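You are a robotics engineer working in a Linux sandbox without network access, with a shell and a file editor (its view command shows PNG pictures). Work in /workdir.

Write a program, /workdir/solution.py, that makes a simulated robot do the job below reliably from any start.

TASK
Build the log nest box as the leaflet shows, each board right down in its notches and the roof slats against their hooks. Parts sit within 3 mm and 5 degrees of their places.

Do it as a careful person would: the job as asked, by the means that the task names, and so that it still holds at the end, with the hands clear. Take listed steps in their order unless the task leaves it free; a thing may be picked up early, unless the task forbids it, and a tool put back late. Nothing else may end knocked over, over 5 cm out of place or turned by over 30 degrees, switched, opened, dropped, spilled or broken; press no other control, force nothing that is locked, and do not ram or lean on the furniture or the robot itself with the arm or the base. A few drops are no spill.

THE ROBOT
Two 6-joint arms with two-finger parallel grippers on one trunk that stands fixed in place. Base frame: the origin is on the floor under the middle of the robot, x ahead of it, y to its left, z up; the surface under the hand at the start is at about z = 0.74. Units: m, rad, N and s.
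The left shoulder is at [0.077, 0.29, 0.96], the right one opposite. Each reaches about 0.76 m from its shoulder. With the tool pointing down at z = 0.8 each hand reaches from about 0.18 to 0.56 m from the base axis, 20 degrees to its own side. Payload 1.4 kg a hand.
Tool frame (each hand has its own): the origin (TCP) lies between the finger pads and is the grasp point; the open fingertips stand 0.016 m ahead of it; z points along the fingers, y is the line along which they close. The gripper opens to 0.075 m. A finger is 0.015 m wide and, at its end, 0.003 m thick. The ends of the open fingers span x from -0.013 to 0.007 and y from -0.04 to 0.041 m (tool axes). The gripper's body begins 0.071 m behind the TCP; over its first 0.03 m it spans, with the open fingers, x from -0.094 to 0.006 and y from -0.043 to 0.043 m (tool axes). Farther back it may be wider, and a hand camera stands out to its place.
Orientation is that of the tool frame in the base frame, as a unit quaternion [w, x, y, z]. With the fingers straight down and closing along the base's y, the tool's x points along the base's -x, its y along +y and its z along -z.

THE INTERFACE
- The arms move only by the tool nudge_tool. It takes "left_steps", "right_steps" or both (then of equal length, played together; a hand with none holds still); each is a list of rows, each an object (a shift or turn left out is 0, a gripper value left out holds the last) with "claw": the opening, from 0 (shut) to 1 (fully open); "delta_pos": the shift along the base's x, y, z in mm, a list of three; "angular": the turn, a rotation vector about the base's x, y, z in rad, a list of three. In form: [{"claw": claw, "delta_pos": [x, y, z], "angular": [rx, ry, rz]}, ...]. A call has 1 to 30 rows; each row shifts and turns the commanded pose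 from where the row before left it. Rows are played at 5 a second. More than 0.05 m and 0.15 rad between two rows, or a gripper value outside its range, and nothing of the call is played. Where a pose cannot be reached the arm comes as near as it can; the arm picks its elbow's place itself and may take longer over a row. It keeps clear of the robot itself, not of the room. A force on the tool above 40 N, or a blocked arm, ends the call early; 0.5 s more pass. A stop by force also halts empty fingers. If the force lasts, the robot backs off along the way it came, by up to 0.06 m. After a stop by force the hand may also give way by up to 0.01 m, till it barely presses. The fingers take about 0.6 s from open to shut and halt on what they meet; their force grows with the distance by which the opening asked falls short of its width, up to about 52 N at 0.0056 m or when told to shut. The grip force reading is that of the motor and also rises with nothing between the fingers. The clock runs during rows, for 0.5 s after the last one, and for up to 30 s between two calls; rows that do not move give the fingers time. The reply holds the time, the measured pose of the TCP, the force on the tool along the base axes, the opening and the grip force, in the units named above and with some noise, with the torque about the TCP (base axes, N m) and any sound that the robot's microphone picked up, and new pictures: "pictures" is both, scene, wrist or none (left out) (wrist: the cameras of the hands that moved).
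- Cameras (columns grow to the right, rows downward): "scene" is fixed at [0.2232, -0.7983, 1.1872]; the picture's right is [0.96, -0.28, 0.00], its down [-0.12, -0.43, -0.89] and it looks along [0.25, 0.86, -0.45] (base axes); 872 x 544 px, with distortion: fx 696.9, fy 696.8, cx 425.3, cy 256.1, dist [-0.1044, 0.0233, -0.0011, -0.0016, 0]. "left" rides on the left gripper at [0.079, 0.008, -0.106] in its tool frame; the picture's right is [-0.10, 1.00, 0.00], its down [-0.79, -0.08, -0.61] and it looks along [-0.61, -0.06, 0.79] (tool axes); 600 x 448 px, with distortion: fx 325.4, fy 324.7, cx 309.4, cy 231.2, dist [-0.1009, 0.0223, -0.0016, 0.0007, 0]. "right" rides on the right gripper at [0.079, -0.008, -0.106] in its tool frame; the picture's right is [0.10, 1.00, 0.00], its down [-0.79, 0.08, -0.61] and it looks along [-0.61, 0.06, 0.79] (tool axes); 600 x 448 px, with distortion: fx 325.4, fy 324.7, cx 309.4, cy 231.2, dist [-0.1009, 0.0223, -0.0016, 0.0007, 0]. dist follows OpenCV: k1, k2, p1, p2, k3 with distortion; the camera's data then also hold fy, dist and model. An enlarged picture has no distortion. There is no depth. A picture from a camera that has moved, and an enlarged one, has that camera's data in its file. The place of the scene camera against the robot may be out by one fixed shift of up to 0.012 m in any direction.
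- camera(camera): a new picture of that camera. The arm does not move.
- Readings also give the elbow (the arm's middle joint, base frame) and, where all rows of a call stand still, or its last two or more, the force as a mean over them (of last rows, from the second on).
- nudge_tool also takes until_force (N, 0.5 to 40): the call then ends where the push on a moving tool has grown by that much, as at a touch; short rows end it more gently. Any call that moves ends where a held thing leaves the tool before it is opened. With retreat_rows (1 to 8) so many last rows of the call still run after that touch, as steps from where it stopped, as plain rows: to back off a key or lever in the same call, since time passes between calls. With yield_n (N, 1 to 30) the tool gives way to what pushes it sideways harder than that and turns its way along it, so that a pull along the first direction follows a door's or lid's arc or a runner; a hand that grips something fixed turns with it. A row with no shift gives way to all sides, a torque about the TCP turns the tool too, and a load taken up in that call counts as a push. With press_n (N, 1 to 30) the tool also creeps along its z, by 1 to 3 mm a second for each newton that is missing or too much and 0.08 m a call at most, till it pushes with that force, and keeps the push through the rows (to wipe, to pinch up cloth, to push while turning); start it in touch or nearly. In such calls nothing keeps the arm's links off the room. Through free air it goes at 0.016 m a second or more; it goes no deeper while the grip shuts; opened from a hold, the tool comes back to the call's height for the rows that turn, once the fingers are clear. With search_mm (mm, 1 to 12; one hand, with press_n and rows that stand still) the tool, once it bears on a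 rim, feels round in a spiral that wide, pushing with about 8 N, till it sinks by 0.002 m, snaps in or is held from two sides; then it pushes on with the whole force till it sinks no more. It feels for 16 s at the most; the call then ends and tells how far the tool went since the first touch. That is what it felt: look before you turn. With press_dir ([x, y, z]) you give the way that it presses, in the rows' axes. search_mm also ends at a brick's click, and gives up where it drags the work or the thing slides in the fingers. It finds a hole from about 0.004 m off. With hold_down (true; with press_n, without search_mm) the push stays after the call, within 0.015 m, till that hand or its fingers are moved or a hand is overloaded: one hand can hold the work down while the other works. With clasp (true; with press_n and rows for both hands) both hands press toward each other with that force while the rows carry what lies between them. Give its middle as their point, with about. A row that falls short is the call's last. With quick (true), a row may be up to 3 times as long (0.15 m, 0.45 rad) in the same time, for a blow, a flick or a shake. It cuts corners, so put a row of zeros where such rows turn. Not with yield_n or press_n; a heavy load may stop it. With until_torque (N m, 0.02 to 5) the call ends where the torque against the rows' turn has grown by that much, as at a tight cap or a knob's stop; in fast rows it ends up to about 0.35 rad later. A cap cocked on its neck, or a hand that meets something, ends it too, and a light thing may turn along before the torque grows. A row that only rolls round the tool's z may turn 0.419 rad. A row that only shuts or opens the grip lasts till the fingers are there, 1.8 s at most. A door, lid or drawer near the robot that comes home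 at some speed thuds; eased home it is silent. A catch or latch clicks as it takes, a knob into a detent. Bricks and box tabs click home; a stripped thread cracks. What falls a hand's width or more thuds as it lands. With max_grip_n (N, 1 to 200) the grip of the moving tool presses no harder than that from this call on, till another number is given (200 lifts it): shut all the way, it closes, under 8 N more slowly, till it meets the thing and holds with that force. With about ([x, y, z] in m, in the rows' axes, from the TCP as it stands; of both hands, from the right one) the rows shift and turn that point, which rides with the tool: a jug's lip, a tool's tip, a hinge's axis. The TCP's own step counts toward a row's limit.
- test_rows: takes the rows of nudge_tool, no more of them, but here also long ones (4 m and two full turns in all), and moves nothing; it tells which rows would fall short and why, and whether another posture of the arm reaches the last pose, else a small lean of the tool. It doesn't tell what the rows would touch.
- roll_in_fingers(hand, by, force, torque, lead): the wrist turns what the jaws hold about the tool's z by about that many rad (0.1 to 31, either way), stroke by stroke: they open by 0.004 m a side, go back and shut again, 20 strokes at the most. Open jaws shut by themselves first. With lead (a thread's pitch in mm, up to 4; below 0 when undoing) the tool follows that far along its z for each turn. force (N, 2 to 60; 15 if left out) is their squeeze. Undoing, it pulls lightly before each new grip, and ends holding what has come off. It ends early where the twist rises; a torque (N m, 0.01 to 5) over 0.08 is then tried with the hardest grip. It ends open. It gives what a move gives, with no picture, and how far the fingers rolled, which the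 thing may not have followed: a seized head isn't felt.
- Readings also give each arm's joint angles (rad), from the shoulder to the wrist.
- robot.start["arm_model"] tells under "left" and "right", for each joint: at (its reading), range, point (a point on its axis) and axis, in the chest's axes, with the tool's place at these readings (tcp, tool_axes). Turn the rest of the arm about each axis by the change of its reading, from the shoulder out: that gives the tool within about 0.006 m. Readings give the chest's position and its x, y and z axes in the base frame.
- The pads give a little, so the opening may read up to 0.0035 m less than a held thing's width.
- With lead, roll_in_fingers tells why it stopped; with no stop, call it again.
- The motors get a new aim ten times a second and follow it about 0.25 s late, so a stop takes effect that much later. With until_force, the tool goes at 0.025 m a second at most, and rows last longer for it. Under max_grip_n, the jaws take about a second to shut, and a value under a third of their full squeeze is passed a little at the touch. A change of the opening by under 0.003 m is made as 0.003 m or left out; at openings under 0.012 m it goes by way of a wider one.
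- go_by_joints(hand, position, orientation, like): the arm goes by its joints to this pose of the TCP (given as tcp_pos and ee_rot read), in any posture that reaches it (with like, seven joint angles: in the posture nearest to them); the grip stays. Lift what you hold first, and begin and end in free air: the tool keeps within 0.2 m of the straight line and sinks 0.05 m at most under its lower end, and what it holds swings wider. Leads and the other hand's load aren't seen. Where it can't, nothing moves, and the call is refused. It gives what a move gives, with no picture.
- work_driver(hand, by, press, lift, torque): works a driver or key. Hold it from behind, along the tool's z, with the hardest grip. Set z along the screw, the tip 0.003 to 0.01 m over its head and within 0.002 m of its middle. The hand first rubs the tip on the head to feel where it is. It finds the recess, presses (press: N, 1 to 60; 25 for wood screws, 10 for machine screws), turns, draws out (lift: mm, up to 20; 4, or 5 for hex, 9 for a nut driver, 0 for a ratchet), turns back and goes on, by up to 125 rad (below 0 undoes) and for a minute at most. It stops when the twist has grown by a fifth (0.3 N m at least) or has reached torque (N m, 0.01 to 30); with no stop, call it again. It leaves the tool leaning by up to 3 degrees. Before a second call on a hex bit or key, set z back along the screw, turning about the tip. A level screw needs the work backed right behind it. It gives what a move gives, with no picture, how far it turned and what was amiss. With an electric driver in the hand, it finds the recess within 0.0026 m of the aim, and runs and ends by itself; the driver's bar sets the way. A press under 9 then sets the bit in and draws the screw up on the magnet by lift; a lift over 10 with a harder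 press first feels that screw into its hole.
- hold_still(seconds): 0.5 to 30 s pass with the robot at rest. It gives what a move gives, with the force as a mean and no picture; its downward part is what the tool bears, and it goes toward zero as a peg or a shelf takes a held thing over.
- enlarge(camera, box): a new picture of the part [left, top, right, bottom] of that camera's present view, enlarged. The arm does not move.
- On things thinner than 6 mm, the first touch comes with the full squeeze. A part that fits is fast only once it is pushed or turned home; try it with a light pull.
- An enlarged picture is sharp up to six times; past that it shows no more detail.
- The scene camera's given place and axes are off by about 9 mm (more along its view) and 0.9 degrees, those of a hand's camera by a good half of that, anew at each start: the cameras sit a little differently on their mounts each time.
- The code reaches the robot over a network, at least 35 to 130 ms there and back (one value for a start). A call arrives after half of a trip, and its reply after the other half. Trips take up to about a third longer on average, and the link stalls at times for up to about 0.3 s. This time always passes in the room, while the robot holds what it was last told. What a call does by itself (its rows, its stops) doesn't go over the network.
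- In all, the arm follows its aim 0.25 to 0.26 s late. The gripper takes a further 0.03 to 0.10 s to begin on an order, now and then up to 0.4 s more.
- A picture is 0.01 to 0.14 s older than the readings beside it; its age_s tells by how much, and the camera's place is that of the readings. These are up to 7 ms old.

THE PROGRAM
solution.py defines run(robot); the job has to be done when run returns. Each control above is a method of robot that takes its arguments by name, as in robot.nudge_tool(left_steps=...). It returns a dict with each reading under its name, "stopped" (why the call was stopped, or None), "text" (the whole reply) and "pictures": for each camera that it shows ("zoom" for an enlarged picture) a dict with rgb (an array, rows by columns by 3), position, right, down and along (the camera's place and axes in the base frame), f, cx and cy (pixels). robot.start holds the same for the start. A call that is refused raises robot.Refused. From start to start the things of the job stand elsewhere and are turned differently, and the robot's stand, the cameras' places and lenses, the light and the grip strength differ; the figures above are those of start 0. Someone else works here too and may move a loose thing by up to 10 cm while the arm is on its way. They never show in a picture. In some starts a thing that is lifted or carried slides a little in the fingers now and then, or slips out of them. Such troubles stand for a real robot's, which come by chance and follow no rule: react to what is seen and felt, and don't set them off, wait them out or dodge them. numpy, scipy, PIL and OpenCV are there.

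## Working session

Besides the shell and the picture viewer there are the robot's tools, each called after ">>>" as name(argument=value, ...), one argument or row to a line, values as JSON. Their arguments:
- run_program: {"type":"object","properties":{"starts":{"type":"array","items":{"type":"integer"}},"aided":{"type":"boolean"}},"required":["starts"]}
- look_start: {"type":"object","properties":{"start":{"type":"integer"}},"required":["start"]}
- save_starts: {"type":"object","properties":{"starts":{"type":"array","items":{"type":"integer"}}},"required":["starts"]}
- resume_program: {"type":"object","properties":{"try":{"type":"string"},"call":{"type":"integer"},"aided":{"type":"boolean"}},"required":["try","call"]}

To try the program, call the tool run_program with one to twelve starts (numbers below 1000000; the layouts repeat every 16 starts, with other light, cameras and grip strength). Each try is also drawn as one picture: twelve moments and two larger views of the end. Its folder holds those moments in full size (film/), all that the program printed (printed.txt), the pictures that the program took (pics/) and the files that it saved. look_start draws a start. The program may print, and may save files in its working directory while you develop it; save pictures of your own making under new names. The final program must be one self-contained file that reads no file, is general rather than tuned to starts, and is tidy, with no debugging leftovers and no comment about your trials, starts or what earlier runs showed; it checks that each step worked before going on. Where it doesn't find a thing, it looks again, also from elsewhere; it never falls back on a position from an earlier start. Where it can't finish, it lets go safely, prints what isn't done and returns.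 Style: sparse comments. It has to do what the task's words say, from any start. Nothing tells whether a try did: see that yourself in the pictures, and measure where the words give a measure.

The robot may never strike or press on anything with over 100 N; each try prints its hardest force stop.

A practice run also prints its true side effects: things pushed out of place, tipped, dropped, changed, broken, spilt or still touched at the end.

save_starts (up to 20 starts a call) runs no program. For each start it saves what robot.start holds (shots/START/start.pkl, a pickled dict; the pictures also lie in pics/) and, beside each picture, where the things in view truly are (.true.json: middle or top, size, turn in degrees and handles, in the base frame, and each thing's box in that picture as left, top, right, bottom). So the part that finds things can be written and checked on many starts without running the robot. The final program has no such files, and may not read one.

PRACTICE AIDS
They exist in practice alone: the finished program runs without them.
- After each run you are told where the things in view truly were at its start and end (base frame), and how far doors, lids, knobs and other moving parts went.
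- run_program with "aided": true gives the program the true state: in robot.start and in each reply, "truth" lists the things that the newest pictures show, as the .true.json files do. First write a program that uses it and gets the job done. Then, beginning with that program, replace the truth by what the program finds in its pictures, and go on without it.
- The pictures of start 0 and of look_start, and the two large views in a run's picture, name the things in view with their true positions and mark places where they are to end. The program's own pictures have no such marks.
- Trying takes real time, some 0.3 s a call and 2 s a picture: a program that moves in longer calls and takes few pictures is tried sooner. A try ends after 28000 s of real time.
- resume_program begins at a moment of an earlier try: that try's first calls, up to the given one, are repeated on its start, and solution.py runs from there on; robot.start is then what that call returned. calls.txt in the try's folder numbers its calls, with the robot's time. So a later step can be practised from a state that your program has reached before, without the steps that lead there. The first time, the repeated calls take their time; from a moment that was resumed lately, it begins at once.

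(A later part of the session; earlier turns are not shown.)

View /workdir/tmp/b.png

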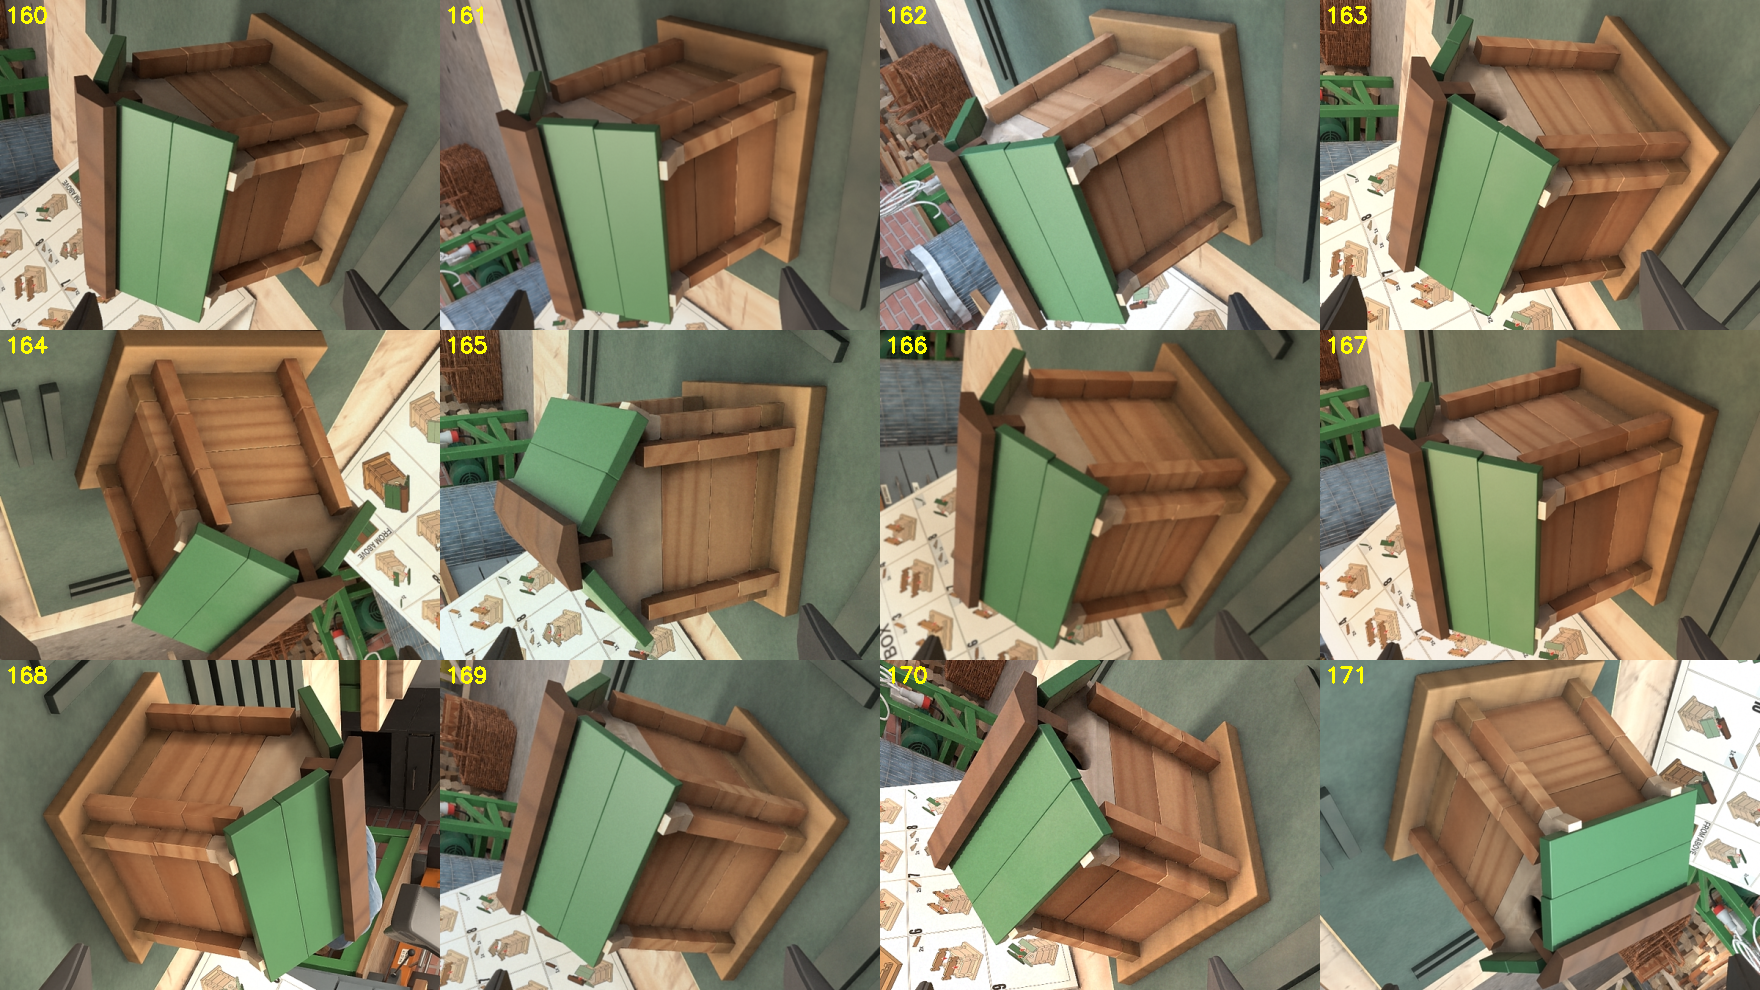

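View /workdir/tmp/a.png

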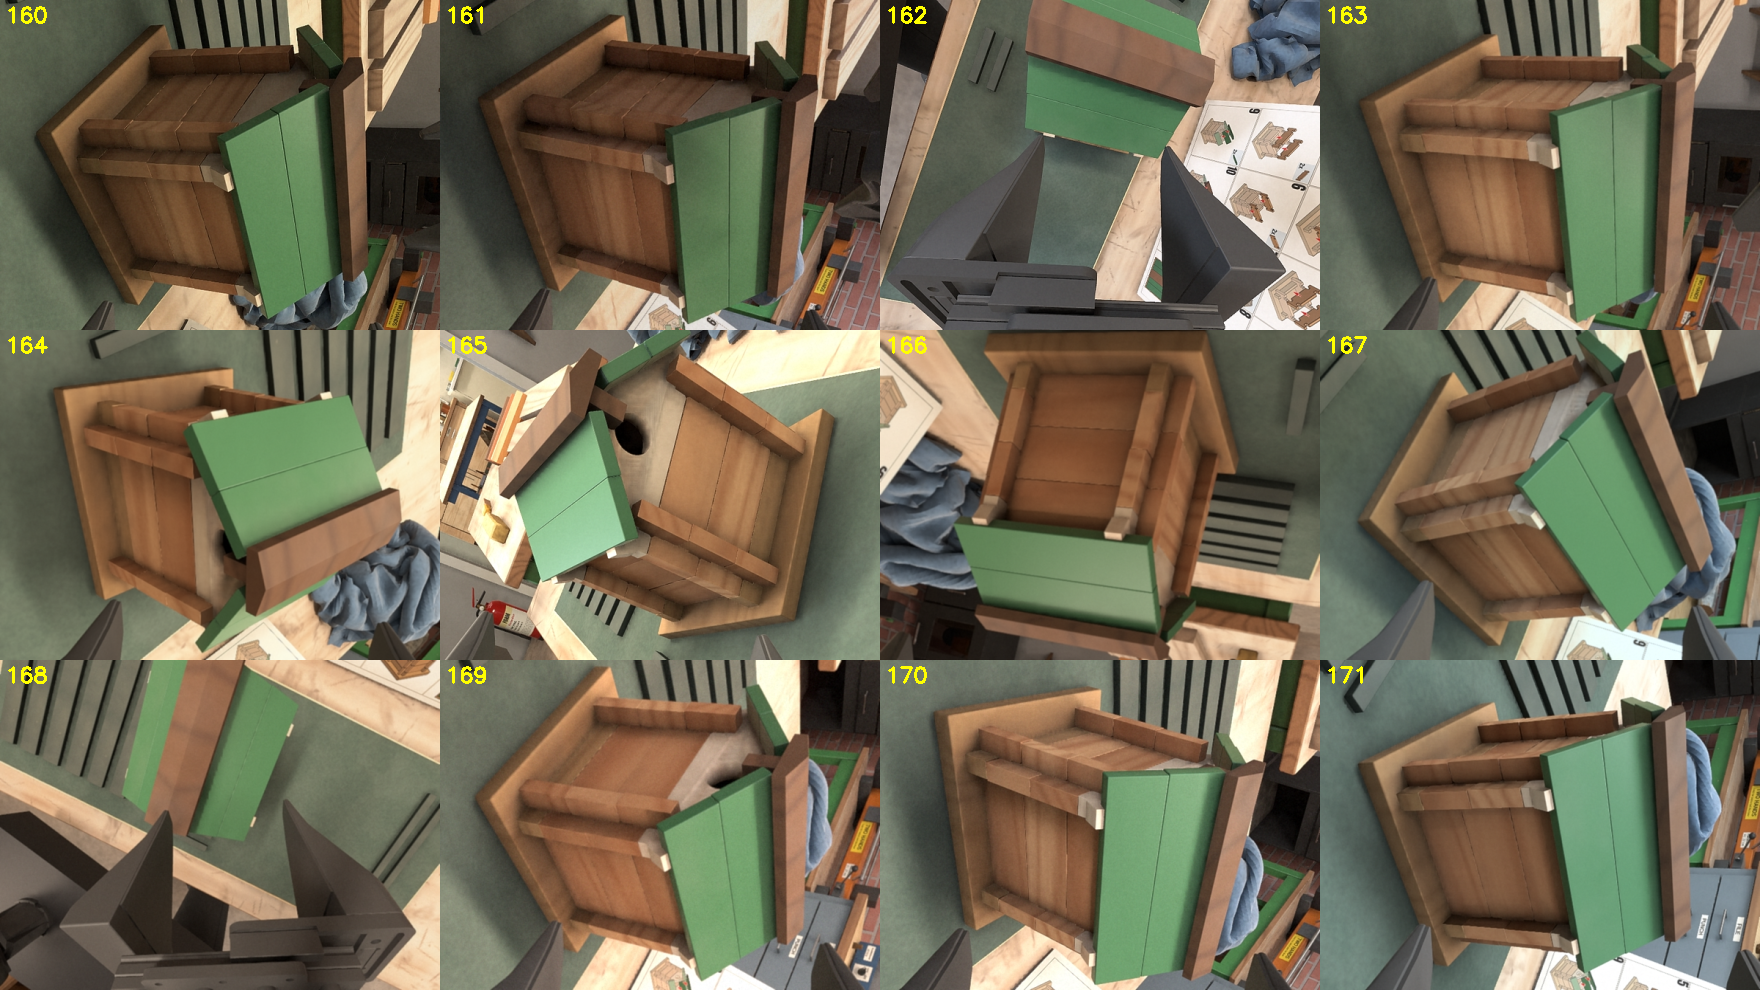

